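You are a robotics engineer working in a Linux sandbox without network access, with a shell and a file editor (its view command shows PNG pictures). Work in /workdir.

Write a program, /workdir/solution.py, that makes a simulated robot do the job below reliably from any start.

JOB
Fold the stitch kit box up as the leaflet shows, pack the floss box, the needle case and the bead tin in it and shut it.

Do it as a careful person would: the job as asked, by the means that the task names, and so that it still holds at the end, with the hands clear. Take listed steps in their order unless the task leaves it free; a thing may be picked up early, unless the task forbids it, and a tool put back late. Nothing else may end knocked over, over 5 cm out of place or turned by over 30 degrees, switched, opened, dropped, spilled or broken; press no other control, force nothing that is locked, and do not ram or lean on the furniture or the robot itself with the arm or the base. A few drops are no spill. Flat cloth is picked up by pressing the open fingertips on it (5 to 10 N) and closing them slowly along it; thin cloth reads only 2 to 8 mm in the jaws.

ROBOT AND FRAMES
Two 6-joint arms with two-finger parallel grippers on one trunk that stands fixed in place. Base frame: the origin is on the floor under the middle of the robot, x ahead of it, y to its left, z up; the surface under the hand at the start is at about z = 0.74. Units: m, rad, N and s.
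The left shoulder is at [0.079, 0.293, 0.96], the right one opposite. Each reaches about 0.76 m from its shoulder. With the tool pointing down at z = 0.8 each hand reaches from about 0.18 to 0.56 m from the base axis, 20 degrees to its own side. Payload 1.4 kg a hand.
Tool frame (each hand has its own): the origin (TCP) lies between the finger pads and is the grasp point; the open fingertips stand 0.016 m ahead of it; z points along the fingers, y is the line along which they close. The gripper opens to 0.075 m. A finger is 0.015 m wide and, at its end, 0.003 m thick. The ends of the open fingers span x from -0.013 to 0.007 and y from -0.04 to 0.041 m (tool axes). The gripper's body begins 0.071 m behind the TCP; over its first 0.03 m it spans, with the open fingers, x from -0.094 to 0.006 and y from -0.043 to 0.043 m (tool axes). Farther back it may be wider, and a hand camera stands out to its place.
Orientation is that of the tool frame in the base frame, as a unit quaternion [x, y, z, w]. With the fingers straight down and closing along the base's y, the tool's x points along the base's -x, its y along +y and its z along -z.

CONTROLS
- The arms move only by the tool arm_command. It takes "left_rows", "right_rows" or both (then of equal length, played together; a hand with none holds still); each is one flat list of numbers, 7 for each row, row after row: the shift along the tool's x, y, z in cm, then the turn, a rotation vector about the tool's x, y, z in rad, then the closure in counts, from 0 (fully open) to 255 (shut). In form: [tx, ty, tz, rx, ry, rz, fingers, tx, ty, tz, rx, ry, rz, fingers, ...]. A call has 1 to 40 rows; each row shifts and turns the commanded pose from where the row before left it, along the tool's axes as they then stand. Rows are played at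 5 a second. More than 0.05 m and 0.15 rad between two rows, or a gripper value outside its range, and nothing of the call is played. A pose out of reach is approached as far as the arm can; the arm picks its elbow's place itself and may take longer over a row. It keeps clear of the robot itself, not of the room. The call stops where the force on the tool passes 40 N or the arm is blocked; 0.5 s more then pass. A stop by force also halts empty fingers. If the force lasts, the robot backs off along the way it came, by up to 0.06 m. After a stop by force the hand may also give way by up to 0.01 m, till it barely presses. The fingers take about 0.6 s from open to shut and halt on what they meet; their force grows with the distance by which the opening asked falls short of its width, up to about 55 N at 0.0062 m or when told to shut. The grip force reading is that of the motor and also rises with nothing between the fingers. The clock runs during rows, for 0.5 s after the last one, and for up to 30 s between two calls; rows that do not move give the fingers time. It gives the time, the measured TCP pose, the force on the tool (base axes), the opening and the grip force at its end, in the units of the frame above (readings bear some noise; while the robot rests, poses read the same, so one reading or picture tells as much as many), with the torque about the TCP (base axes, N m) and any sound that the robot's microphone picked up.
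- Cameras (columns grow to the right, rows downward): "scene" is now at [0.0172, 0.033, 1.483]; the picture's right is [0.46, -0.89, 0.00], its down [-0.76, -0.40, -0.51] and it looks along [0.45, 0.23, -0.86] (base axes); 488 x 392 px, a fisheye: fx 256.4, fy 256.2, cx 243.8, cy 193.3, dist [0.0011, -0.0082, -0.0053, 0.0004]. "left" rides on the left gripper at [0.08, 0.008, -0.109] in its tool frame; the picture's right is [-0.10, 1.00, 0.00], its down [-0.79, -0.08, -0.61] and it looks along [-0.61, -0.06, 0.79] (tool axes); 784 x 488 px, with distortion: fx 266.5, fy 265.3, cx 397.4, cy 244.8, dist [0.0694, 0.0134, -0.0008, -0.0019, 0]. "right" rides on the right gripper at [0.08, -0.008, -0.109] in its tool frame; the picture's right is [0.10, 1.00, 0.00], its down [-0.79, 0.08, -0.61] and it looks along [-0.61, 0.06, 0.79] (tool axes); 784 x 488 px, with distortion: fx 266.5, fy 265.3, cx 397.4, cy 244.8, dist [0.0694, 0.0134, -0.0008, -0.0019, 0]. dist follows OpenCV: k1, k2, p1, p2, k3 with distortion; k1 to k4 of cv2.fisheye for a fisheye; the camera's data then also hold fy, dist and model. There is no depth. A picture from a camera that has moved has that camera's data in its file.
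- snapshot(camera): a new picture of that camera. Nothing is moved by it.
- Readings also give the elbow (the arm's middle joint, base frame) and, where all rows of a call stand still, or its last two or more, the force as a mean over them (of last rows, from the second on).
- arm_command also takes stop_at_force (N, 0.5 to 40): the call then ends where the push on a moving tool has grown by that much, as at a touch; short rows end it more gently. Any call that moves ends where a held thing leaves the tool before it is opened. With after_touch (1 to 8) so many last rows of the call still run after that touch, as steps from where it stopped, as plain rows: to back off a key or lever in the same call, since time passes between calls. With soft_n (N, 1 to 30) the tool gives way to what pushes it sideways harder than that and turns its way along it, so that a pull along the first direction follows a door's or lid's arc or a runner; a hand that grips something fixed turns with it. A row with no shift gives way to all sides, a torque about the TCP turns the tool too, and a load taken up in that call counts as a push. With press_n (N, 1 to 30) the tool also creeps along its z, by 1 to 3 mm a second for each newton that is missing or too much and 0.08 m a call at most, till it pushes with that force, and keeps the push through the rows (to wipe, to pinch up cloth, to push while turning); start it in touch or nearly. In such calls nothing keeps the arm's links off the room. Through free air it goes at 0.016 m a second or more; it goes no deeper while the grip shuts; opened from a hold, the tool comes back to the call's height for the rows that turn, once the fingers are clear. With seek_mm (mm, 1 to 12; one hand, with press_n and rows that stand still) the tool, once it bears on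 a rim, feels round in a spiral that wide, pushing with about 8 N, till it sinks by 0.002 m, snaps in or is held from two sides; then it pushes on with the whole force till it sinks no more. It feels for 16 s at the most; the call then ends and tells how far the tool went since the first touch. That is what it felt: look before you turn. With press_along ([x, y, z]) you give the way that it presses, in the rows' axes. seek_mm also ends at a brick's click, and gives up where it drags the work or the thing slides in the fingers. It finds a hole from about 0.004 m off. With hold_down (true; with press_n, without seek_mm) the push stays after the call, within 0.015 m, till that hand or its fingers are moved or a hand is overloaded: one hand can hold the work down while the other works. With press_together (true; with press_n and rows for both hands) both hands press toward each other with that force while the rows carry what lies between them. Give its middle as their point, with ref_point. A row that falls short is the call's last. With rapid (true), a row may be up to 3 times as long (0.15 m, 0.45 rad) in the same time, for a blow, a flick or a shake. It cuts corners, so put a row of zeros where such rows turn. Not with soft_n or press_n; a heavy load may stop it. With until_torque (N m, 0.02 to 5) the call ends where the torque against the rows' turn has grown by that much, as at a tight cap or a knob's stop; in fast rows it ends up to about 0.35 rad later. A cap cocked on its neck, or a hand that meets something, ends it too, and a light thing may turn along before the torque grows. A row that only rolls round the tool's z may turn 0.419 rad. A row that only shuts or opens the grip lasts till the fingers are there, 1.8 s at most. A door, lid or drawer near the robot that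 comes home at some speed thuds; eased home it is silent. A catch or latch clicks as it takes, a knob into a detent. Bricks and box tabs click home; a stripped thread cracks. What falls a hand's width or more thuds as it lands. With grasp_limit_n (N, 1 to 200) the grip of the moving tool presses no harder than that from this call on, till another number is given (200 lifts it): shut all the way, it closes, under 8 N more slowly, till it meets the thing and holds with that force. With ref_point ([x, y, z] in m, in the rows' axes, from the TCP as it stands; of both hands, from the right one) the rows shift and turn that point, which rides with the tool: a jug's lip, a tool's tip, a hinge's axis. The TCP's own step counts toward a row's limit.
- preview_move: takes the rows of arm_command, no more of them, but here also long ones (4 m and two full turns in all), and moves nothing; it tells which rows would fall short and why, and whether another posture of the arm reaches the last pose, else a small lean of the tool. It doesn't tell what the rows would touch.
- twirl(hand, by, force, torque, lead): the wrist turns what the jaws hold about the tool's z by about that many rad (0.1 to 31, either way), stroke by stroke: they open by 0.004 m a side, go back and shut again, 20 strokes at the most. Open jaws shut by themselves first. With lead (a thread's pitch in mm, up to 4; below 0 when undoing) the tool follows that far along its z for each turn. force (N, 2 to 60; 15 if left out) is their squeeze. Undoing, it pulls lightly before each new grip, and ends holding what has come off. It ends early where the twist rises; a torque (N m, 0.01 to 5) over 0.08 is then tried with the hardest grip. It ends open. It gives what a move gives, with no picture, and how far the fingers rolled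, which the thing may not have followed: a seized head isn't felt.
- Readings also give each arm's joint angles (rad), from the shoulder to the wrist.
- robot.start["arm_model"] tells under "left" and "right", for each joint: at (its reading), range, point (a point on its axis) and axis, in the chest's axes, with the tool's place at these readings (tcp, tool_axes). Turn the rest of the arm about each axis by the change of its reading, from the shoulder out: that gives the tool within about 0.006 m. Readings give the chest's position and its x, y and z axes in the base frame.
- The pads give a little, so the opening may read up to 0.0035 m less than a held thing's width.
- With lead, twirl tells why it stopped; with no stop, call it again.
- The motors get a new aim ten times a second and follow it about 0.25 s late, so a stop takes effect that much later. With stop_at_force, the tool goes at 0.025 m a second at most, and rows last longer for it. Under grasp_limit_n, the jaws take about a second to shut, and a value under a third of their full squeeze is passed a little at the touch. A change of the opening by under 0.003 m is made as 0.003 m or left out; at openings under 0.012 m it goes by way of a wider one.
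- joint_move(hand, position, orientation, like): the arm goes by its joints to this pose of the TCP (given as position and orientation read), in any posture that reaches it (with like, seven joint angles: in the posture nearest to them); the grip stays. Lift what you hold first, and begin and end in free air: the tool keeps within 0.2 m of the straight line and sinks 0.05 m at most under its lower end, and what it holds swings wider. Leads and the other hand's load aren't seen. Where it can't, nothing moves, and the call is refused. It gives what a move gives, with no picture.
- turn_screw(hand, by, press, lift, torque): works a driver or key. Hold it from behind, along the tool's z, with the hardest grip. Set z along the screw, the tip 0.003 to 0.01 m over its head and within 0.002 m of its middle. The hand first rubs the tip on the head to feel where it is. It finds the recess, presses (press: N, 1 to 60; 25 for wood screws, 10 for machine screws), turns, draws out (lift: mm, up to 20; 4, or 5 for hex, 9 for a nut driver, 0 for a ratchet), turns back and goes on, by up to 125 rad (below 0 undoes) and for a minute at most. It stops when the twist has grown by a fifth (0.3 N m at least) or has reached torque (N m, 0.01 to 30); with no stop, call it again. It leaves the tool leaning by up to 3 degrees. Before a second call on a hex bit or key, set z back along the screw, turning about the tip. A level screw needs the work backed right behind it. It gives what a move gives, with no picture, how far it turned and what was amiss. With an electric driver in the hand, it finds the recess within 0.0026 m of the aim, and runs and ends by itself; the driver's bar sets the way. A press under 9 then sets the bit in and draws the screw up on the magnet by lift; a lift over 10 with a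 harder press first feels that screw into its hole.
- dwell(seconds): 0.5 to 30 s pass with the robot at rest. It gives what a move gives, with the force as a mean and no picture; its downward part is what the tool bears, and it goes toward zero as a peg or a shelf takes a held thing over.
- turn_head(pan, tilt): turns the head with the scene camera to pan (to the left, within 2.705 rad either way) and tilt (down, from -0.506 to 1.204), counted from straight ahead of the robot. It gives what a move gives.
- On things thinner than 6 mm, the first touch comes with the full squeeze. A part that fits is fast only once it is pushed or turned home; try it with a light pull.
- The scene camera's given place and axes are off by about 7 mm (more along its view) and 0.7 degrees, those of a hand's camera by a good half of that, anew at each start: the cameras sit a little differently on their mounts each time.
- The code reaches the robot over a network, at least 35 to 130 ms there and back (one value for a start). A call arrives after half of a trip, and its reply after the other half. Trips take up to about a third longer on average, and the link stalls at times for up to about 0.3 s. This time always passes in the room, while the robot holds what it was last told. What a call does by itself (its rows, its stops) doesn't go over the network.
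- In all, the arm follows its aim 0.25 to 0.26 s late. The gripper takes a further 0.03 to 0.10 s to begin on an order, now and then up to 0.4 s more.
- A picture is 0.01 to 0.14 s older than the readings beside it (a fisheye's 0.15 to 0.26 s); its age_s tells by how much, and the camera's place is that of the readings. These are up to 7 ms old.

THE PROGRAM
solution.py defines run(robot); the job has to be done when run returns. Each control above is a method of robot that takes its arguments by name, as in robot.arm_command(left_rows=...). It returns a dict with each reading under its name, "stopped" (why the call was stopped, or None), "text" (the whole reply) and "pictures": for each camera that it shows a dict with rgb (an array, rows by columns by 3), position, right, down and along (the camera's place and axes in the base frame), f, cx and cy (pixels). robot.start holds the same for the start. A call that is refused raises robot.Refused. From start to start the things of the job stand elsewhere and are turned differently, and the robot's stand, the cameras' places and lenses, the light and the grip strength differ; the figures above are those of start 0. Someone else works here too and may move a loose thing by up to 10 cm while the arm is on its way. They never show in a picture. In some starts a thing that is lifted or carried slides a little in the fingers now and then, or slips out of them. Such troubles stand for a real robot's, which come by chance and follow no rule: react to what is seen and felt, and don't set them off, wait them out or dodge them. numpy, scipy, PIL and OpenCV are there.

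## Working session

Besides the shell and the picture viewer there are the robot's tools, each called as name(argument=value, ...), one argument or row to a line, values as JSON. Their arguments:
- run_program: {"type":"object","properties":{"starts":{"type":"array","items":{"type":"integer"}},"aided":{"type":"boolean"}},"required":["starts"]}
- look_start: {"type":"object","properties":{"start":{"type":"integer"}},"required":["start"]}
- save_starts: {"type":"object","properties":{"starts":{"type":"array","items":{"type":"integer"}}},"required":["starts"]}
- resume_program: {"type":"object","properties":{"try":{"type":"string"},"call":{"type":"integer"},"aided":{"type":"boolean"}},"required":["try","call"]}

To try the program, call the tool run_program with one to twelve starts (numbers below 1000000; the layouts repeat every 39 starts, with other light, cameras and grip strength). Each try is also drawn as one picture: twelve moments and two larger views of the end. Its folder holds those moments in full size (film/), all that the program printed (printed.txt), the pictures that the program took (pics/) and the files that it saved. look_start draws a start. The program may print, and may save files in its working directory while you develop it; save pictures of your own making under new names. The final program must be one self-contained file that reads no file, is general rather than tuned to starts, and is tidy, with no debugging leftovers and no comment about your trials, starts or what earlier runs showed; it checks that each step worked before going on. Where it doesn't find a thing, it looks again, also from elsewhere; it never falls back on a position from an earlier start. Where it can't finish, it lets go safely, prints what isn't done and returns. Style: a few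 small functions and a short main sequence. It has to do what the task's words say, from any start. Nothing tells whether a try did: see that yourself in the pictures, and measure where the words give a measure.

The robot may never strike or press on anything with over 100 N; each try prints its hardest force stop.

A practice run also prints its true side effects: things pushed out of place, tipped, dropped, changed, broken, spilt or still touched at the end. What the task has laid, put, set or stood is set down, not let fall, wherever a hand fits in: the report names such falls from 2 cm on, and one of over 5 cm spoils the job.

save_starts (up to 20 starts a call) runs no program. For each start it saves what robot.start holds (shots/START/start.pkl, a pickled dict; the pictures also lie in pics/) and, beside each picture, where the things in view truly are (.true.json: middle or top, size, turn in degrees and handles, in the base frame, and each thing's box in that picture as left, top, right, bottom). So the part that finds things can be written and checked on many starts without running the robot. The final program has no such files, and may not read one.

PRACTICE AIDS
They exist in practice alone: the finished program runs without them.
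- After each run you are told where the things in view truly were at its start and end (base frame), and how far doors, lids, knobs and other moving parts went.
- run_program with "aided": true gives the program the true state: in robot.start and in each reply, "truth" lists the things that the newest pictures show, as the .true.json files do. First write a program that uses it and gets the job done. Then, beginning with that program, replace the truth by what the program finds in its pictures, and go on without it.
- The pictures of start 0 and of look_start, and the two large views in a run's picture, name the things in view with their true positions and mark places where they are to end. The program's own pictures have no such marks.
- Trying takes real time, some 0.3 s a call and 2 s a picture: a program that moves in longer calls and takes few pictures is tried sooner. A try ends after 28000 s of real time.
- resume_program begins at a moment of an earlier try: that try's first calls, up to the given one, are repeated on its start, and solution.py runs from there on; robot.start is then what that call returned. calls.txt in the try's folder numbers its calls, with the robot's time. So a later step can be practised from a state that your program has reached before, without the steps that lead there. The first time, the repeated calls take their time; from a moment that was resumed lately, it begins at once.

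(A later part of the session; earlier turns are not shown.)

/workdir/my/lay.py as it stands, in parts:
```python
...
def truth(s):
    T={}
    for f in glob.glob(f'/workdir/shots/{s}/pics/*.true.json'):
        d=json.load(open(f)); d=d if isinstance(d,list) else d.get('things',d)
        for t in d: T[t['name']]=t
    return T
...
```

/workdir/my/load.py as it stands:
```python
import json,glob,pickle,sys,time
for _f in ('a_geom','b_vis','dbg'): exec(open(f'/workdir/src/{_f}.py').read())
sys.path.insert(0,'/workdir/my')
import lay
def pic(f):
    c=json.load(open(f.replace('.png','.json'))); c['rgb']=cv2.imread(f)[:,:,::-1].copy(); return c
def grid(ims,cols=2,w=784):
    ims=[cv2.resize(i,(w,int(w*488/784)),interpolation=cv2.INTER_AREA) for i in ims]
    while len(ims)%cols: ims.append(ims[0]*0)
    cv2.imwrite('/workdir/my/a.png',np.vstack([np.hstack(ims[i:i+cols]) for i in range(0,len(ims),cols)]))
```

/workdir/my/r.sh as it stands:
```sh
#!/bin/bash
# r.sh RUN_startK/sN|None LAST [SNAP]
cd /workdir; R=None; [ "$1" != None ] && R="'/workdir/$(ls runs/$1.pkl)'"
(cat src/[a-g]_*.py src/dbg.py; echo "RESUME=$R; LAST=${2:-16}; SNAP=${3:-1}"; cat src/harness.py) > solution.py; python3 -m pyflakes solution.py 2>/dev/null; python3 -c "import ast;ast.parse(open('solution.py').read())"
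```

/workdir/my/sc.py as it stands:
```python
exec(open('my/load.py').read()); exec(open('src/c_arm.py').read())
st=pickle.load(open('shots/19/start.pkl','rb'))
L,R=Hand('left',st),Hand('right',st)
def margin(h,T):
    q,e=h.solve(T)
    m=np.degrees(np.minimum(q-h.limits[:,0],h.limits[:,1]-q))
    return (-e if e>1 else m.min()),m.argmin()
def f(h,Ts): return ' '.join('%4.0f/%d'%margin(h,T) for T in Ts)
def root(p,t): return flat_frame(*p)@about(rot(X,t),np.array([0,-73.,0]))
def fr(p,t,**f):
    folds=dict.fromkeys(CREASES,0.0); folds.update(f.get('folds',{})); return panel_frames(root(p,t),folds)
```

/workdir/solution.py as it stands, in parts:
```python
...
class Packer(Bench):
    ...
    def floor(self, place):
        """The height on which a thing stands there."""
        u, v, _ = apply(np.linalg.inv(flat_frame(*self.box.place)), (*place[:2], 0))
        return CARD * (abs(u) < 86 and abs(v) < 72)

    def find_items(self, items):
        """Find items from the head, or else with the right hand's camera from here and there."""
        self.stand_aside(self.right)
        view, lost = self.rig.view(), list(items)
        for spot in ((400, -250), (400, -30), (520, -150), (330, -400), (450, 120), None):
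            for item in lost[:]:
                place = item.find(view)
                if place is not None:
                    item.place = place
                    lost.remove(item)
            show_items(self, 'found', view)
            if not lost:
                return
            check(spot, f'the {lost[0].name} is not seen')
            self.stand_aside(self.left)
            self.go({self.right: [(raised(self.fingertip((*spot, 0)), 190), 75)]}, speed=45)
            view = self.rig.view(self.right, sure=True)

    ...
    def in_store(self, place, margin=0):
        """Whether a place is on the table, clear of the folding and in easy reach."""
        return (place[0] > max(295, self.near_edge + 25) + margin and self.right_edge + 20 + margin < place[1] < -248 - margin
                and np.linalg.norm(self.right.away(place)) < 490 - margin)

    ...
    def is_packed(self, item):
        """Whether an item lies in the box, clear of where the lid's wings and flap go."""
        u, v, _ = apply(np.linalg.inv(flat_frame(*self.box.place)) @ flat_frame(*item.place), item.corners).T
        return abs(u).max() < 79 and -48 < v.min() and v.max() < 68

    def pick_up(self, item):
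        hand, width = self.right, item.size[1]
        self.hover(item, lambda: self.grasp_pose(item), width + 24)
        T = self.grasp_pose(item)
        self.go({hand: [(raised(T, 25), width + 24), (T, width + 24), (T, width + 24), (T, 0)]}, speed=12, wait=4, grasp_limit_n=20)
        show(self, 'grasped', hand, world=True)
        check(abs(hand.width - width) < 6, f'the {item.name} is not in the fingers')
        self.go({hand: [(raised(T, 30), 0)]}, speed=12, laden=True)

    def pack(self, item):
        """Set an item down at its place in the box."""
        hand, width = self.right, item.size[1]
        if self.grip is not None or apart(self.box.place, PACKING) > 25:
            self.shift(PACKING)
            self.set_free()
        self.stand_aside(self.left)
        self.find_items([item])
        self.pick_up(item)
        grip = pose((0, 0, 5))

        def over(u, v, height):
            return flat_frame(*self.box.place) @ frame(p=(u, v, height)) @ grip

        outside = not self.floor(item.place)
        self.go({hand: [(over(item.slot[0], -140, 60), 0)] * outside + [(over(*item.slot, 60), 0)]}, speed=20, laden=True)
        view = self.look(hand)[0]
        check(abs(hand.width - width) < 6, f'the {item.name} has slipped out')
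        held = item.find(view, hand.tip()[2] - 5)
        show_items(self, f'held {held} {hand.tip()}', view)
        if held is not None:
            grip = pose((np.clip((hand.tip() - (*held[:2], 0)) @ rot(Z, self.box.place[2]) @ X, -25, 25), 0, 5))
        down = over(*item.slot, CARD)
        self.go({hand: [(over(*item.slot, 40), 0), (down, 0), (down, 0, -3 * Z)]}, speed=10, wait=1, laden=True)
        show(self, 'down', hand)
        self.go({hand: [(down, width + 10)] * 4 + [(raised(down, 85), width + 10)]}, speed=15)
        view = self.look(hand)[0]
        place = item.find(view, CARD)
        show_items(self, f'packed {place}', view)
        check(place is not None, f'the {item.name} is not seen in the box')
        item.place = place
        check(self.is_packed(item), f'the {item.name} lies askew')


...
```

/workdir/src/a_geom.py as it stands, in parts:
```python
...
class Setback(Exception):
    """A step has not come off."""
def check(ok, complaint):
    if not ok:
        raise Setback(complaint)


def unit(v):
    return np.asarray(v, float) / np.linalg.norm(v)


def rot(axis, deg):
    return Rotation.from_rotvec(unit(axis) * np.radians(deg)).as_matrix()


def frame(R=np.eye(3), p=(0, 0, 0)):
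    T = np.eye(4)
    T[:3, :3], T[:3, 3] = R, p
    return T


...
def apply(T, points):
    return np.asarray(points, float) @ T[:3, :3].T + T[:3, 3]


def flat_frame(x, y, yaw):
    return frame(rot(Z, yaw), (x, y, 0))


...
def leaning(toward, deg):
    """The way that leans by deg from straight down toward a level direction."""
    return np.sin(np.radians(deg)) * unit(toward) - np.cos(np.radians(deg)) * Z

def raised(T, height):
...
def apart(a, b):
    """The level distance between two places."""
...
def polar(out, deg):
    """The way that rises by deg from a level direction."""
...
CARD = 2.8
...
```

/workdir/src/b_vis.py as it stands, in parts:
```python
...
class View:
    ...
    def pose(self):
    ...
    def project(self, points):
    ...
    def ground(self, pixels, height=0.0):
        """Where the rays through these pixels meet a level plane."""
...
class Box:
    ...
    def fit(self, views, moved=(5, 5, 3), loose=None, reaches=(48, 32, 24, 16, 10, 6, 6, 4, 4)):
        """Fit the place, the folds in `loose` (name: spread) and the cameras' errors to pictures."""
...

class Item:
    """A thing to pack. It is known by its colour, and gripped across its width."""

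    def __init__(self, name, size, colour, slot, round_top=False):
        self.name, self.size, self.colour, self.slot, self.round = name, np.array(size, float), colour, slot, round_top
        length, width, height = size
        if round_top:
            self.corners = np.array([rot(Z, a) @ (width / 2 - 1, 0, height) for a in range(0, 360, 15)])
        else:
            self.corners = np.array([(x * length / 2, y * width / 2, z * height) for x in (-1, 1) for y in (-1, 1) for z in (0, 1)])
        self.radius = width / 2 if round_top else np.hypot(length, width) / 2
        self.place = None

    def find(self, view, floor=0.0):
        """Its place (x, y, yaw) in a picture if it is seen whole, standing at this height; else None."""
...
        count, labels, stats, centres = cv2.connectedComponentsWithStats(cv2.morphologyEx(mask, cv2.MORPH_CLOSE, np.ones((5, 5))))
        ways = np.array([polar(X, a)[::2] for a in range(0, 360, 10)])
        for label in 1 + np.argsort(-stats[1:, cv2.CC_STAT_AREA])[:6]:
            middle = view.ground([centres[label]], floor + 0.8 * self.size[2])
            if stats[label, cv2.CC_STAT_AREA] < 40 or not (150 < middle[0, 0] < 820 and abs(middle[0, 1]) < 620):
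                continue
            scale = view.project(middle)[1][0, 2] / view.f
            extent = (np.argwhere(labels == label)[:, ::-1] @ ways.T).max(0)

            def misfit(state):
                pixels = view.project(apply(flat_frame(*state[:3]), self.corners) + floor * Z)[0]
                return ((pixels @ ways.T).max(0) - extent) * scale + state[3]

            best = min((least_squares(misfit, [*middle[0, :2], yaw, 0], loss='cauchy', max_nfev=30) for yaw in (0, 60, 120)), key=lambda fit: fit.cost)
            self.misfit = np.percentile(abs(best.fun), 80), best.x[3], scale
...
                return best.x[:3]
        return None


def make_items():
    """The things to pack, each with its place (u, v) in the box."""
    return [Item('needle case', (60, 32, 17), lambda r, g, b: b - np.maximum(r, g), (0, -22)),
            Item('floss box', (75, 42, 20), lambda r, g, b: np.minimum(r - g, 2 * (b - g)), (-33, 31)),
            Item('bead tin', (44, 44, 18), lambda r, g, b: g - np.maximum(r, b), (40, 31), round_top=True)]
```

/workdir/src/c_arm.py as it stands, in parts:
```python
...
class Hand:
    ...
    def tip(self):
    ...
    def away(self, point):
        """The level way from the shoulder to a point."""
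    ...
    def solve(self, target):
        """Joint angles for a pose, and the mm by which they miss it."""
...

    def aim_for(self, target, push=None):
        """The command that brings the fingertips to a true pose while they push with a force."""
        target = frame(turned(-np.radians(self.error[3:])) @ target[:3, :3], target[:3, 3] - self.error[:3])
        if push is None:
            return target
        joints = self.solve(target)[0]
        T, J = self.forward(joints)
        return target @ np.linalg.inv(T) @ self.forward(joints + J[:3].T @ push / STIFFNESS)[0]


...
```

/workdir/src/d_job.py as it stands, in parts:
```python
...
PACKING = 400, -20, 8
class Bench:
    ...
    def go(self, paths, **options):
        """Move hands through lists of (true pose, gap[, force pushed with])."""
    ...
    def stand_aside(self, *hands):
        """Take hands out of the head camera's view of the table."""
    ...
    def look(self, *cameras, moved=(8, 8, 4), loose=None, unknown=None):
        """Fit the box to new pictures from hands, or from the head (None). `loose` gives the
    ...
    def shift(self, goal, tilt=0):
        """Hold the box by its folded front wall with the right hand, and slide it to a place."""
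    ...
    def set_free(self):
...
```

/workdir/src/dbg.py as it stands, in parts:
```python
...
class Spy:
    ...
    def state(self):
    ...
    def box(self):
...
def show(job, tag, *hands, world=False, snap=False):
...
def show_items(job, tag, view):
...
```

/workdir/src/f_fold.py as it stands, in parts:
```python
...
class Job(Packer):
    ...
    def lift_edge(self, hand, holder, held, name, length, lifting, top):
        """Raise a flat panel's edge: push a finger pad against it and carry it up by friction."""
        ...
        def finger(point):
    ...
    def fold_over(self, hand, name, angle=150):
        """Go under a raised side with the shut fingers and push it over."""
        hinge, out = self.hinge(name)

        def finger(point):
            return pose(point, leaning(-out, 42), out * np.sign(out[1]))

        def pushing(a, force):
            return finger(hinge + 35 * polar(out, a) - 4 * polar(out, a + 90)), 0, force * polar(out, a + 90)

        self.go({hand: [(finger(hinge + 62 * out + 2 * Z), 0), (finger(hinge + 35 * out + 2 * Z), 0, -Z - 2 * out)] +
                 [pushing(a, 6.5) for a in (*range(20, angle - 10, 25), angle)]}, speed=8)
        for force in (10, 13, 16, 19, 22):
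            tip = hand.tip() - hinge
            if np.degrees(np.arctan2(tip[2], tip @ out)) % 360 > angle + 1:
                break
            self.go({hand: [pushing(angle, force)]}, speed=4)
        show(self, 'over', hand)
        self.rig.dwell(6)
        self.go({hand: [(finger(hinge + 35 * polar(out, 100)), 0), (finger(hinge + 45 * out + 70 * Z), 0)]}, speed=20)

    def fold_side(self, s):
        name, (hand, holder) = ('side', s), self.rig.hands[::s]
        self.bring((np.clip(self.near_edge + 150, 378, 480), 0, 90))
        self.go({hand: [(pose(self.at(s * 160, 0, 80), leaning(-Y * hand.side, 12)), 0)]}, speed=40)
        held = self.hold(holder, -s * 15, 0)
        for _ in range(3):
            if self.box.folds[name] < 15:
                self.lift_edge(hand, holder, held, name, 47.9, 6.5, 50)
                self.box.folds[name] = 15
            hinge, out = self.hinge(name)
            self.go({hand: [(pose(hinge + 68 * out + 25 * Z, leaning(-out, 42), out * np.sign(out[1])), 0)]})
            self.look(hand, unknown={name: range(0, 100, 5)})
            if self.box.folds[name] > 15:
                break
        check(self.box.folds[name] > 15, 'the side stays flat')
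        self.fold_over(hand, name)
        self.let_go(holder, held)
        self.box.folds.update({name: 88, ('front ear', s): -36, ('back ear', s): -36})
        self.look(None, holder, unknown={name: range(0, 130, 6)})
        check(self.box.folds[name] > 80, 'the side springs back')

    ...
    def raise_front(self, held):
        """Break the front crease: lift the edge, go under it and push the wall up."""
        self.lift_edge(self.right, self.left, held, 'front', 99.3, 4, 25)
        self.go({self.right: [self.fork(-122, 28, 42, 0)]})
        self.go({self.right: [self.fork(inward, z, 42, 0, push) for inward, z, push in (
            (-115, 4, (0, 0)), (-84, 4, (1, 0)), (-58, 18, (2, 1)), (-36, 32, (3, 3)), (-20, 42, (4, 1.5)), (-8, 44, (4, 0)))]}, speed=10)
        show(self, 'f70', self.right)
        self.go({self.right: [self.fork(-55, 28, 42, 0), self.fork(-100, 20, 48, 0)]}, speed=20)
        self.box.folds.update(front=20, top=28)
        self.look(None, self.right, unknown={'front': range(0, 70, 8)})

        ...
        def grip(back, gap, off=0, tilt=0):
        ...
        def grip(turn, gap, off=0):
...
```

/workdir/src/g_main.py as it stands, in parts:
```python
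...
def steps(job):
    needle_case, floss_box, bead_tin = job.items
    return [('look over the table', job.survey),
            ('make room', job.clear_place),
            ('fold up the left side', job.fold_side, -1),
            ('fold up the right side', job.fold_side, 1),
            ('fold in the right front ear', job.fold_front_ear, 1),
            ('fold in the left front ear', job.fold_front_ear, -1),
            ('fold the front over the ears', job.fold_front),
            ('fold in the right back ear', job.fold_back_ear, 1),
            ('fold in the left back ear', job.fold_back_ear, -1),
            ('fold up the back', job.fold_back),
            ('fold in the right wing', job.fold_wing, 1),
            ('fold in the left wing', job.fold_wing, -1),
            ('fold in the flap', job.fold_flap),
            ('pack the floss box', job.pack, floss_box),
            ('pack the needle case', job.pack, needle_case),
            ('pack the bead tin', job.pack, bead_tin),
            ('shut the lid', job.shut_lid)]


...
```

```bash
cd /workdir; cat runs/053_start19/log.txt | cut -c1-190 | sed -E 's/ +/ /g' | head -64; echo; cat runs/053_start5/log.txt | cut -c1-190| sed -E 's/ +/ /g' | head -40
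```

```text
===== 0 look over the table
 3 look n469 [434.4 40.4 -0.5] share 1.03 h[ 1 -1 -6 0 0 0] m0.01 | box[433. 48. 1.] -1 t0
 9 look n943 [432.2 46.4 -0.4] h[-1 2 -6 0 0 0] m0.02 l[ 1 -4 1 0 -4 0] m0.01 r[ 1 0 1 0 -1 -4] m0.01 | box[433. 48. 1.] -1 t0
 note edges 194 -562 mounts [-3.9 5.2 6.4] [ 3.4 -3.4 -3.6]
##### 0 call 9 t7 True box[433. 48. 1.] -1 t0
===== 1 make room
 11 found n[ 529.9 -204.7 57.1] f[ 342.9 -234.9 -18.7] b[ 316.3 -334.8 119.7] | f[ 342 -232 10]-19 n[ 529 -203 8]57 b[ 316 -334 9]-19
 13 hover [ 336.6 -230.6 -18.2] | f[ 342 -232 10]-19 n[ 529 -203 8]57 b[ 316 -334 9]-19
 14 to [ 510. -400. 20.] t18 r[ 517.1 -410.5 18.6] F[ 1 -1 -3] | f[ 523 -409 10]-45 n[ 529 -203 8]57 b[ 316 -334 9]-19
 17 found n[ 529.9 -204.7 57.1] f[ 523.9 -411.3 134.4] b[ 316.5 -334.5 115. ] | f[ 522 -409 10]-45 n[ 529 -203 8]57 b[ 316 -334 9]-19
 19 hover [ 524.5 -201.8 56. ] | f[ 522 -409 10]-45 n[ 529 -203 8]57 b[ 316 -334 9]-19
 20 to [ 330. -450. 17.] t34 r[ 313.4 -454.4 5. ] F[ 3 -2 -1] | f[ 522 -409 10]-45 n[ 525 -266 8]55 b[ 316 -334 9]-19
 23 found n[ 526.4 -268.1 55.2] f[ 523.6 -410.8 133.9] b[ 316.4 -334.5 121.5] | f[ 522 -409 10]-45 n[ 525 -266 8]55 b[ 316 -334 9]-19
##### 1 call 23 t38 True box[433. 48. 1.] -1 t0
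===== 2 fold up the left side
 25 look n110 [432.3 46.3 -0.4] l[ 0 -3 5 -1 -3 0] m0.00 | box[433. 48. 1.] -1 t0
 26 dragged t49 l[ 88.7 111.2 5.9] F[-1 5 -4] r[-100.8 -122.7 3.3] F[-1 2 -1] | box[382. 5. 1.] 83 t0
 28 look n311 [381.8 3.8 82.6] share 0.74 | box[381. 5. 2.] 83 t0
 31 look n122 [382.2 5.4 82.7] l[ 0 -4 4 -2 -2 0] m0.00 | box[381. 5. 2.] 83 t0
 34 look n101 [381.3 4.7 82.9] r[ 2 1 0 0 -1 -3] m0.00 | box[381. 5. 1.] 83 t0
 35 in t61 r[-120.1 -1.7 3.4] F[13 -4 -2] w21 l[17.2 1.6 1.9] F[ -8 -2 -19] | box[381. 5. 1.] 83 t0
 36 up t66 r[-107.4 -2.2 36.6] F[15 -1 -3] w21 l[16.2 1.5 1.9] F[ -7 -3 -20] | box[381. 6. 1.] 83 t0 LS44
 39 look n72 [381.3 4.2 82.8] LS15 r[ 1 1 2 0 1 -2] m0.01 | box[381. 6. 1.] 83 t0 LS26
 41 look n77 [380.4 4. 83. ] LS15 r[ 1 0 3 0 1 -2] m0.00 | box[381. 6. 1.] 83 t0 LS26
 43 look n75 [379.6 3.9 83.2] LS15 r[ 1 0 3 0 1 -2] m0.00 | box[381. 6. 1.] 83 t0 LS26
Setback (fold up the left side): the side stays flat
 47 look n362 [381. 4.6 82.8] share 0.75 | box[381. 5. 1.] 83 t0 LS26
 50 look n114 [380.9 6.4 82.8] l[ 0 -4 0 -1 -2 0] m0.00 | box[381. 5. 1.] 83 t0 LS26
 53 look n78 [380. 6. 83.2] LS15 r[ 1 0 3 0 1 -2] m0.01 | box[381. 6. 1.] 83 t0 LS26
 55 look n75 [379.1 5.5 83.5] LS15 r[ 1 1 3 0 1 -2] m0.00 | box[381. 6. 1.] 83 t0 LS26
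 57 look n76 [378.3 5.1 83.6] LS15 r[ 1 1 3 0 1 -1] m0.01 | box[381. 6. 1.] 83 t0 LS26
Setback (fold up the left side): the side stays flat
 61 look n360 [380.8 4.6 82.8] share 0.75 | box[381. 6. 1.] 83 t0 LS26
 64 look n112 [380.8 6.1 82.8] l[ 0 -5 0 -1 -2 0] m0.00 | box[381. 6. 1.] 83 t0 LS26
 67 look n74 [379.6 5.9 83.4] LS15 r[ 1 1 3 0 1 -2] m0.00 | box[381. 6. 1.] 83 t0 LS26
 69 look n80 [378.7 5.9 83.8] LS15 r[ 1 1 3 0 1 -1] m0.01 | box[381. 6. 1.] 83 t0 LS26
 71 look n79 [378.1 5.5 83.9] LS15 r[ 1 1 3 0 1 -1] m0.01 | box[381. 6. 1.] 83 t0 LS26
Setback (fold up the left side): the side stays flat
 75 look n363 [381. 4.5 82.8] share 0.75 | box[381. 5. 1.] 83 t0 LS26
 78 look n115 [381. 6.1 82.8] l[ 0 -5 0 -1 -2 0] m0.00 | box[381. 5. 1.] 83 t0 LS26
 81 look n73 [380. 6.2 83.4] LS15 r[ 1 0 4 0 1 -1] m0.01 | box[381. 5. 1.] 83 t0 LS26
 83 look n76 [379. 6.2 83.9] LS15 r[ 1 0 4 0 1 -2] m0.01 | box[381. 5. 1.] 83 t0 LS26
 85 look n80 [378.7 5.6 84. ] LS15 r[ 1 1 3 0 1 -1] m0.01 | box[381. 5. 1.] 83 t0 LS26
Setback (fold up the left side): the side stays flat
##### 2 call 85 t130 False box[381. 5. 1.] 83 t0 LS26
END box[381. 5. 1.] 83 t0 LS26 f[ 522 -409 10]-45 n[ 525 -266 8]55 b[ 316 -334 9]-19

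===== 0 look over the table
 3 look n424 [474. 179.7 40. ] share 1.04 h[ 2 1 -5 0 0 0] m0.01 | box[474. 173. 1.] 39 t0
 9 look n886 [471.9 175.4 39.9] h[ 0 -1 -3 0 0 0] m0.02 l[ 0 -1 2 -1 2 2] m0.01 r[ 0 2 0 2 -2 3] m0.00 | box[474. 173. 1.] 39 t0
 note edges 334 -394 mounts [ 4.7 -1.6 -0.3] [-1.6 4.5 2.8]
##### 0 call 9 t6 True box[474. 173. 1.] 39 t0
===== 1 make room
 11 found n[688.2 27.8 85.1] f[516.6 -87.4 3.8] b[360.7 -29.9 123.2] | f[518 -90 10]1 n[690 23 8]82 b[361 -33 9]27
 13 hover [522.1 -85.6 0.6] | f[518 -90 10]1 n[690 23 8]82 b[361 -33 9]27
 14 to [ 520. -340. 20.] t20 r[ 518.5 -344.8 16.6] F[ 3 -2 -4] | f[ 518 -342 10]-29 n[690 23 8]82 b[361 -33 9]27
 17 found n[687.7 27.5 83.6] f[ 517.1 -335.1 151.5] b[360.6 -29.9 123.5] | f[ 518 -342 10]-29 n[690 23 8]82 b[361 -33 9]27
 19 hover [364. -29.5 55.2] | f[ 518 -342 10]-29 n[690 23 8]82 b[361 -33 9]27
 20 to [ 390. -340. 18.] t35 r[ 389.5 -346.4 15. ] F[-1 -2 -3] | f[ 518 -342 10]-29 n[690 23 8]82 b[ 390 -342 9]-21
 23 found n[687.5 28. 84.4] f[ 517.1 -335.1 -28.6] b[ 391.3 -335.6 121.5] | f[ 518 -342 10]-29 n[690 23 8]82 b[ 390 -342 9]-21
 25 hover [697.7 33.8 78.6] | f[ 518 -342 10]-29 n[690 23 8]82 b[ 390 -342 9]-21
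 27 to [ 430. -280. 17.] t53 r[ 404.4 -291.3 1.3] F[ 3 -1 -1] | f[ 518 -342 10]-29 n[541 -95 16]-57t90 b[ 390 -342 9]-21
 30 found n[697.7 33.8 78.6] f[ 517.2 -335.1 -28.4] b[ 391.5 -335.5 1.5] | f[ 518 -342 10]-29 n[541 -95 16]-57t90 b[ 390 -342 9]-21
 33 found n[697.7 33.8 78.6] f[ 517.2 -335.1 -28.4] b[ 391.5 -335.5 1.5] | f[ 518 -342 10]-29 n[541 -95 16]-57t90 b[ 390 -342 9]-21
 36 found n[697.7 33.8 78.6] f[ 517.2 -335.1 -28.4] b[ 391.5 -335.5 1.5] | f[ 518 -342 10]-29 n[541 -95 16]-57t90 b[ 390 -342 9]-21
 39 found n[697.7 33.8 78.6] f[ 517.2 -335.1 -28.4] b[ 391.5 -335.5 1.5] | f[ 518 -342 10]-29 n[541 -95 16]-57t90 b[ 390 -342 9]-21
 42 found n[697.7 33.8 78.6] f[ 517.2 -335.1 -28.4] b[ 391.5 -335.5 1.5] | f[ 518 -342 10]-29 n[541 -95 16]-57t90 b[ 390 -342 9]-21
 45 found n[697.7 33.8 78.6] f[ 517.2 -335.1 -28.4] b[ 391.5 -335.5 1.5] | f[ 518 -342 10]-29 n[541 -95 16]-57t90 b[ 390 -342 9]-21
Setback (make room): the needle case is not seen
 49 look n383 [471.6 175.4 39.9] share 0.96 | box[474. 173. 1.] 39 t0
 51 found n[697.7 33.8 78.6] f[ 517.4 -335.2 151.5] b[ 391.3 -335.5 58.4] | f[ 518 -342 10]-29 n[541 -95 16]-57t90 b[ 390 -342 9]-21
 54 found n[697.7 33.8 78.6] f[ 517.4 -335.2 151.5] b[ 391.3 -335.5 58.4] | f[ 518 -342 10]-29 n[541 -95 16]-57t90 b[ 390 -342 9]-21
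 57 found n[697.7 33.8 78.6] f[ 517.4 -335.2 151.5] b[ 391.3 -335.5 58.4] | f[ 518 -342 10]-29 n[541 -95 16]-57t90 b[ 390 -342 9]-21
 60 found n[697.7 33.8 78.6] f[ 517.4 -335.2 151.5] b[ 391.3 -335.5 58.4] | f[ 518 -342 10]-29 n[541 -95 16]-57t90 b[ 390 -342 9]-21
 63 found n[697.7 33.8 78.6] f[ 517.4 -335.2 151.5] b[ 391.3 -335.5 58.4] | f[ 518 -342 10]-29 n[541 -95 16]-57t90 b[ 390 -342 9]-21
 66 found n[697.7 33.8 78.6] f[ 517.4 -335.2 151.5] b[ 391.3 -335.5 58.4] | f[ 518 -342 10]-29 n[541 -95 16]-57t90 b[ 390 -342 9]-21
Setback (make room): the needle case is not seen
 70 look n404 [471.8 175.4 39.9] share 0.96 | box[474. 173. 1.] 39 t0
 72 found n[697.7 33.8 78.6] f[ 517.4 -335.2 151.5] b[ 391.2 -335.5 121.5] | f[ 518 -342 10]-29 n[541 -95 16]-57t90 b[ 390 -342 9]-21
 75 found n[697.7 33.8 78.6] f[ 517.4 -335.2 151.5] b[ 391.2 -335.5 121.5] | f[ 518 -342 10]-29 n[541 -95 16]-57t90 b[ 390 -342 9]-21
 78 found n[697.7 33.8 78.6] f[ 517.4 -335.2 151.5] b[ 391.2 -335.5 121.5] | f[ 518 -342 10]-29 n[541 -95 16]-57t90 b[ 390 -342 9]-21
 81 found n[697.7 33.8 78.6] f[ 517.4 -335.2 151.5] b[ 391.2 -335.5 121.5] | f[ 518 -342 10]-29 n[541 -95 16]-57t90 b[ 390 -342 9]-21
 84 found n[697.7 33.8 78.6] f[ 517.4 -335.2 151.5] b[ 391.2 -335.5 121.5] | f[ 518 -342 10]-29 n[541 -95 16]-57t90 b[ 390 -342 9]-21
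 87 found n[697.7 33.8 78.6] f[ 517.4 -335.2 151.5] b[ 391.2 -335.5 121.5] | f[ 518 -342 10]-29 n[541 -95 16]-57t90 b[ 390 -342 9]-21
Setback (make room): the needle case is not seen
 91 look n381 [471.7 175.3 39.9] share 0.97 | box[474. 173. 1.] 39 t0
 93 found n[697.7 33.8 78.6] f[ 517.4 -335.3 151.4] b[ 391.2 -335.6 121.8] | f[ 518 -342 10]-29 n[541 -95 16]-57t90 b[ 390 -342 9]-21
```

```bash
cd /workdir; cat > my/scan7.py <<'E'
exec(open('my/sc.py').read())
for s in range(39):
    T=lay.truth(s); o=''
    for it in make_items():
        t=T[it.name]; p=np.array([*np.array(t['centre'][:2])*1000,5]); away=R.away(p); nat=np.cross(Z,unit(away)); r=np.linalg.norm(away)
        if r<480: continue
        c=nat if it.round else rot(Z,t['yaw'])@Y; c=c*np.sign(c@nat); res=None
        for side in (0,8,15):
          for pitch in(0,12,24,36):
            G=pose(p,rot(c,-pitch)@-Z+np.tan(np.radians(side))*c*np.sign(c@away),c)
            if res is None and min(margin(R,raised(G,h))[0] for h in(0,60))>8: res=(pitch,side)
        o+=f" {it.name[0]} r{r:.0f} a{np.degrees(np.arccos(c@nat)):.0f} {res}"
    if o: print(s,o,end=' ;')
E
python3 my/scan7.py; python3 - <<'E'
import cv2,numpy as np
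a=[cv2.imread(f'/workdir/runs/053_start19/fit0{n}.jpg') for n in(34,39)]
cv2.imwrite('/workdir/my/a.png',np.hstack(a))
E
```

```text
0  n r511 a8 (12, 0) ;1  f r523 a47 (12, 0) ;2  f r543 a80 (0, 8) ;5  n r708 a55 None f r504 a24 (12, 0) ;6  f r593 a2 (36, 0) ;7  f r601 a70 (24, 15) ;10  n r671 a75 None b r649 anan None ;11  n r591 a1 (24, 0) ;12  f r525 a68 (12, 0) b r593 a0 (36, 0) ;16  f r566 a9 (24, 0) ;17  b r596 anan (36, 0) ;18  n r485 a49 (0, 0) ;20  b r525 a0 (12, 0) ;21  f r504 a10 (12, 0) ;22  f r564 a50 (24, 0) ;23  b r523 a0 (12, 0) ;24  n r484 a18 (12, 0) f r593 a80 (12, 15) ;25  f r547 a2 (24, 0) ;27  f r576 a87 (0, 15) ;28  n r625 a10 (36, 0) ;30  f r574 a48 (36, 0) b r541 anan (24, 0) ;31  f r530 a26 (12, 0) ;33  f r534 a39 (12, 0) ;34  f r609 a78 (36, 15) b r560 anan (24, 0) ;35  n r636 a5 (36, 0) f r528 a73 (24, 0) ;/workdir/my/scan7.py:12: RuntimeWarning: invalid value encountered in arccos
  o+=f" {it.name[0]} r{r:.0f} a{np.degrees(np.arccos(c@nat)):.0f} {res}"
```

View /workdir/my/a.png

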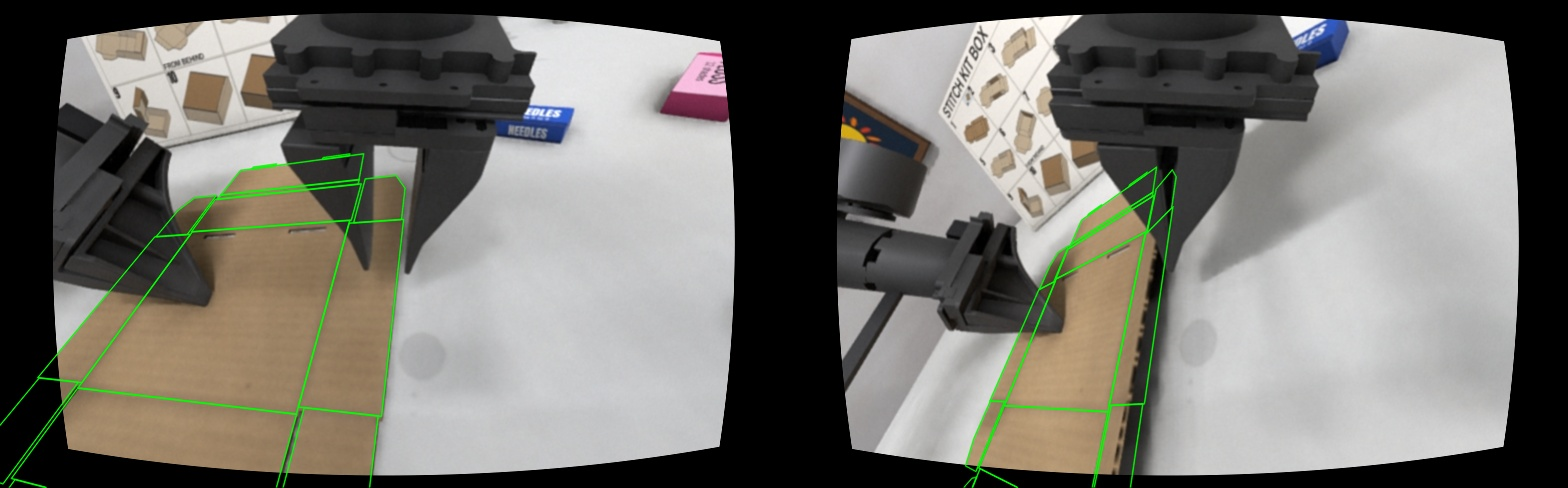

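```bash
cd /workdir; python3 - <<'E'
s=open('src/b_vis.py').read()
s=s[:s.index("class Item:")]+'''class Item:
    """A thing to pack. It is known by its colour, and gripped across its width."""

    def __init__(self, name, size, colour, slot, is_round=False):
        self.name, self.colour, self.slot, self.is_round = name, colour, slot, is_round
        length, self.width, self.height = size
        self.radius = length / 2 if is_round else np.hypot(length, self.width) / 2
        if is_round:
            self.shapes = [np.array([rot(Z, a) @ (self.radius - 1, 0, self.height) for a in range(0, 360, 15)])]
        else:  # lying flat, or on its side
            block = np.array([(x, y, z) for x in (-0.5, 0.5) for y in (-0.5, 0.5) for z in (0, 1)])
            self.shapes = [block * size, block * (length, self.height, self.width)]
        self.corners = self.shapes[0]
        self.place = None

    def find(self, view, floor=0.0):
        """Its place (x, y, yaw), if the picture shows it whole, standing at this height."""
        mask = (self.colour(*cv2.split(view.rgb)) > 0.11 * view.light + 0.025).astype(np.uint8)
        _, labels, stats, centres = cv2.connectedComponentsWithStats(cv2.morphologyEx(mask, cv2.MORPH_CLOSE, np.ones((5, 5))))
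        ways = np.array([polar(X, a)[::2] for a in range(0, 360, 10)])
        for label in 1 + np.argsort(-stats[1:, cv2.CC_STAT_AREA])[:6]:
            middle = view.ground([centres[label]], floor + 0.8 * self.height)
            if stats[label, cv2.CC_STAT_AREA] < 40 or not (150 < middle[0, 0] < 820 and abs(middle[0, 1]) < 620):
                continue
            scale = view.project(middle)[1][0, 2] / view.f
            extent = (np.argwhere(labels == label)[:, ::-1] @ ways.T).max(0)

            def misfit(state, corners):
                pixels = view.project(apply(flat_frame(*state[:3]), corners) + floor * Z)[0]
                return ((pixels @ ways.T).max(0) - extent) * scale + state[3]

            for corners in self.shapes:
                fits = [least_squares(misfit, [*middle[0, :2], yaw, 0], loss='cauchy', max_nfev=30, args=[corners]) for yaw in (0, 60, 120)]
                best = min(fits, key=lambda fit: fit.cost)
                if np.percentile(abs(best.fun), 80) < 1.5 + 0.5 * scale and abs(best.x[3]) < 2 + 1.5 * scale:
                    self.corners = corners
                    return best.x[:3]
        return None


def make_items():
    """The things to pack, each with its place (u, v) in the box."""
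    return [Item('floss box', (75, 42, 20), lambda r, g, b: np.minimum(r - g, 2 * (b - g)), (-33, 31)),
            Item('needle case', (60, 32, 17), lambda r, g, b: b - np.maximum(r, g), (0, -22)),
            Item('bead tin', (44, 44, 18), lambda r, g, b: g - np.maximum(r, b), (40, 31), is_round=True)]
'''
open('src/b_vis.py','w').write(s)
s=open('src/g_main.py').read().replace("needle_case, floss_box, bead_tin =","floss_box, needle_case, bead_tin =")
open('src/g_main.py','w').write(s)
s=open('src/c_arm.py').read()
s=s.replace('''    def aim_for(self''','''    def reaches(self, target):
        """Whether a pose is within the joints' ranges, with the camera clear of the trunk."""
        joints, miss = self.solve(target)
        return miss < 1 and abs(joints[:, None] - self.limits).min() > 0.13 and apply(target, (105, 0, -125))[0] > 172

    def aim_for(self''')
open('src/c_arm.py','w').write(s)

s=open('src/f_fold.py').read()
old=s[s.index("        for _ in range(3):\n            if self.box.folds[name] < 15:"):s.index("        self.fold_over(hand, name)")]
s=s.replace(old,'''        if self.box.folds[name] < 50:
            self.lift_edge(hand, holder, held, name, 47.9, 6.5, 50)
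''')
s=s.replace("self.go({hand: [(finger(hinge + 62 * out + 2 * Z), 0),","self.go({hand: [(finger(hinge + 68 * out + 25 * Z), 0)]})\n        self.go({hand: [(finger(hinge + 62 * out + 2 * Z), 0),")
s=s.replace("""        self.look(None, holder, unknown={name: range(0, 130, 6)})
""","""        self.look(None, holder, hand, unknown={name: range(0, 130, 6)})
""")
s=s.replace("self.look(None, self.right, unknown={'front'","self.look(None, self.left, unknown={'front'")
open('src/f_fold.py','w').write(s)
E
cat > src/e_items.py <<'E'


# ---------------------------------------------------------------- the items
class Packer(Bench):
    """Moves the items out of the way, and later into the box, with the right hand."""

    def floor(self, place):
        """The height on which a thing stands there."""
        u, v, _ = apply(np.linalg.inv(flat_frame(*self.box.place)), (*place[:2], 0))
        return CARD * (abs(u) < 86 and abs(v) < 72)

    def find_items(self, *items):
        """Find items from the head, or else with the right hand's camera from here and there."""
        self.stand_aside(*self.rig.hands)
        view, lost = self.rig.view(), list(items)
        for spot in (self.box.place[:2], (400, -250), (520, -130), (330, -400), None):
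            for item in lost[:]:
                place = item.find(view)
                if place is not None:
                    item.place = place
                    lost.remove(item)
            show_items(self, 'found', view)
            if not lost:
                return
            check(spot is not None, f'the {lost[0].name} is not seen')
            self.go({self.right: [(pose((*spot, 170), leaning(self.right.away(spot), 20)), 75)]}, speed=45)
            view = self.rig.view(self.right, sure=True)

    def hover(self, item, T, gap):
        """Go over an item, and make sure from there that it is still in its place."""
        self.go({self.right: [(raised(T, 130), gap), (raised(T, 55), gap)]}, speed=45, turn=8)
        view = self.rig.view(self.right, sure=True)
        place = item.find(view, self.floor(item.place))
        show_items(self, f'hover {place} lean {np.degrees(np.arccos(-T[2, 2])):.0f}', view)
        check(place is not None and apart(place, item.place) < 25, f'the {item.name} is not where it was')
        # The more the hand leans, the less its camera can be trusted.
        return frame(p=0.5 * T[2, 2] ** 4 * (place - item.place) * (1, 1, 0)) @ T

    def in_store(self, place, margin=0):
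        """Whether a place is on the table, clear of the folding and in easy reach."""
        return (place[0] > max(295, self.near_edge + 25) + margin and self.right_edge + 20 + margin < place[1] < -248 - margin
                and np.linalg.norm(self.right.away(place)) < 490 - margin)

    def store_spot(self, item, nearest=0, sliding=False):
        """The best spot for an item: clear of the others (if it slides, on the way there too)."""
        def cost(spot):
            way = np.linspace(item.place[:2], spot, 20)
            total = 0.15 * apart(item.place, spot) + 0.5 * max(spot[1], -370) - 0.3 * abs(spot[0] - 425) + 5 * max(0, nearest - spot[0])
            for other in self.items:
                if other is not item:
                    distances = np.linalg.norm(way - other.place[:2], axis=1)
                    total += 3 * max(0, 115 - distances[-1]) + 3 * sliding * max(0, item.radius + other.radius + 10 - distances.min())
            return total

        return min([(x, y) for x in range(300, 560, 10) for y in range(-480, -240, 10) if self.in_store((x, y), 25)], key=cost)

    def grasp_pose(self, item):
        """The hand's pose for gripping an item across its width, or None if it is out of reach."""
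        point = np.array([*item.place[:2], self.floor(item.place) + 5])
        natural = np.cross(Z, unit(self.right.away(point)))

        def merit(closing):
            fingers = [point + s * (item.width / 2 + 16) * closing for s in (-1, 1)]
            room = min(apart(finger, other.place) - other.radius for finger in fingers for other in self.items if other is not item)
            return min(room, 15) + 30 * closing @ natural

        turns = [rot(Z, turn) @ natural for turn in range(-80, 81, 20)] if item.is_round else [rot(Z, item.place[2] + turn) @ Y for turn in (0, 180)]
        closing = max(turns, key=merit)
        for lean in (0, 12, -20, 24, 34, 41):
            T = pose(point, rot(closing, -lean) @ -Z, closing)
            if self.right.reaches(T) and self.right.reaches(raised(T, 55)):
                return T
        return None

    def draw_near(self, item):
        """Slide an item that can't be gripped where it lies, with a fingertip on its top."""
        def fingertip(point):
            away = self.right.away(point)
            return pose(point, leaning(away, np.clip((np.linalg.norm(away) - 430) / 5.5, 0, 58)), away)

        start = self.hover(item, fingertip((*item.place[:2], item.corners[:, 2].max())), 0)
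        way = unit([*self.store_spot(item, sliding=True) - item.place[:2], 0])
        length = np.clip(np.linalg.norm(self.right.away(item.place)) - 500, 50, 110)
        end = frame(p=length * way) @ start
        self.go({self.right: [(start, 0), (start, 0, -9 * Z)]}, speed=10)
        self.go({self.right: [(start, 0, 3 * way - 9 * Z), (end, 0, 3 * way - 9 * Z)]}, speed=8)
        show(self, f'to {end[:3, 3]}', self.right, world=True)
        end = frame(end[:3, :3], self.right.tip())
        self.go({self.right: [(end, 0), (raised(end, 110), 0)]}, speed=15)

    def pick_up(self, item):
        """Grip and lift an item; gives the hand's pose at the grip."""
        for _ in range(5):
            T = self.grasp_pose(item)
            if T is not None:
                break
            self.draw_near(item)
            self.find_items(item)
        check(T is not None, f'the {item.name} is out of reach')
        gap = item.width + 28
        T = self.hover(item, T, gap)
        self.go({self.right: [(raised(T, 25), gap), (T, gap), (T, gap), (T, 0)]}, speed=12, wait=4, grasp_limit_n=20)
        show(self, 'grasped', self.right, world=True)
        check(12 < self.right.width < item.width + 8, f'the {item.name} is not in the fingers')
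        self.go({self.right: [(raised(T, 30), 0)]}, speed=12, laden=True)
        return T

    def set_down(self, item, T):
        check(self.right.width > 12, f'the {item.name} has slipped out')
        self.go({self.right: [(raised(T, 30), 0), (T, 0), (T, 0, -3 * Z)]}, speed=10, wait=1, laden=True)
        show(self, 'down', self.right)
        gap = self.right.width + 12
        self.go({self.right: [(T, gap)] * 4 + [(raised(T, 85), gap)]}, speed=15)

    def clear_place(self):
        """Put the items that are in the way, or hard to reach, aside on the right."""
        for _ in range(6):
            self.find_items(*self.items)
            waiting = [item for item in self.items if not self.in_store(item.place)]
            if not waiting:
                return
            item = min(waiting, key=lambda item: apart(item.place, (400, -380)))
            lean = np.degrees(np.arcsin(self.pick_up(item)[2, 0]))
            spot = self.store_spot(item, 320 - 3 * lean)
            closing = np.cross(Z, unit(self.right.away(spot)))
            T = pose((*spot, 5), rot(closing, lean) @ -Z, closing)
            self.go({self.right: [(raised(T, 30), 0)]}, speed=25, laden=True)
            self.set_down(item, T)
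        raise Setback('the items are still in the way')

    def is_packed(self, item):
        """Whether an item lies in the box, clear of where the lid's wings and flap go."""
        u, v, _ = apply(np.linalg.inv(flat_frame(*self.box.place)) @ flat_frame(*item.place), item.corners).T
        return abs(u).max() < 79 and -48 < v.min() and v.max() < 68

    def pack(self, item):
        """Set an item down at its place in the box."""
        if self.grip is not None or apart(self.box.place, PACKING) > 25:
            self.shift(PACKING)
            self.set_free()
        self.find_items(item)
        lean = np.degrees(np.arcsin(self.pick_up(item)[2, 0]))

        def over(u, v, height):
            return flat_frame(*self.box.place) @ pose((u, v, height + 5), rot(Y, lean) @ -Z)

        u, v = item.slot
        way = [over(u, v, 60)] if self.floor(item.place) else [over(u, -140, 60), over(u, v, 60)]
        self.go({self.right: [(T, 0) for T in way]}, speed=20, laden=True)
        view = self.look(self.right)[0]
        held = item.find(view, self.right.tip()[2] - 5)
        show_items(self, f'held {held} {self.right.tip()}', view)
        if held is not None:
            u += np.clip((self.right.tip() - held) @ rot(Z, self.box.place[2]) @ X, -25, 25)
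        self.set_down(item, over(u, v, CARD))
        view = self.look(self.right)[0]
        place = item.find(view, CARD)
        show_items(self, f'packed {place}', view)
        check(place is not None, f'the {item.name} is not seen in the box')
        item.place = place
        check(self.is_packed(item), f'the {item.name} lies askew')
E
python3 - <<'E'
exec(open('/workdir/src/a_geom.py').read()); exec(open('/workdir/src/c_arm.py').read())
T=pose((0,0,0),rot(Y,-24)@-Z,Y); print(T[:3,2],np.degrees(np.arcsin(T[2,0])), rot(Y,np.degrees(np.arcsin(T[2,0])))@-Z)
E
cat > my/lg.sh <<'E'
#!/bin/bash
# lg.sh RUN[_startK] [from-step [to-step]] : short log
cat /workdir/runs/$1*/log.txt | awk -v a=${2:-0} -v b=${3:-99} '/^=====/{k=$2} k>=a&&k<=b' | sed -E 's/ (LS|RS|LFE|RFE|LBE|RBE)(8[4-9]|9[0-3])\??//g; s/ [LR][FB]E-[34][0-9]\??//g; s/ +/ /g; s/\[ /[/g; s/\. / /g; s/\.\]/]/g; s/ m0.0[0-3]//g; s/ t0//' | cut -c1-${W:-190}
E
cat > my/sum.sh <<'E'
#!/bin/bash
# sum.sh RUN : setbacks and end state of each start
for d in /workdir/runs/$1*; do echo "-- $(basename $d) $(grep '^#####' $d/log.txt | tail -1 | cut -d' ' -f2-6)"; grep -E "^Setback|Traceback|Error|^END" $d/log.txt | sed -E 's/ +/ /g; s/^Setback //' | uniq -c | cut -c6-230; done
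E
chmod +x my/sum.sh; my/r.sh None 16
```

```text
[ 0.40673664  0.         -0.91354546] -24.0 [ 0.40673664  0.         -0.91354546]
```

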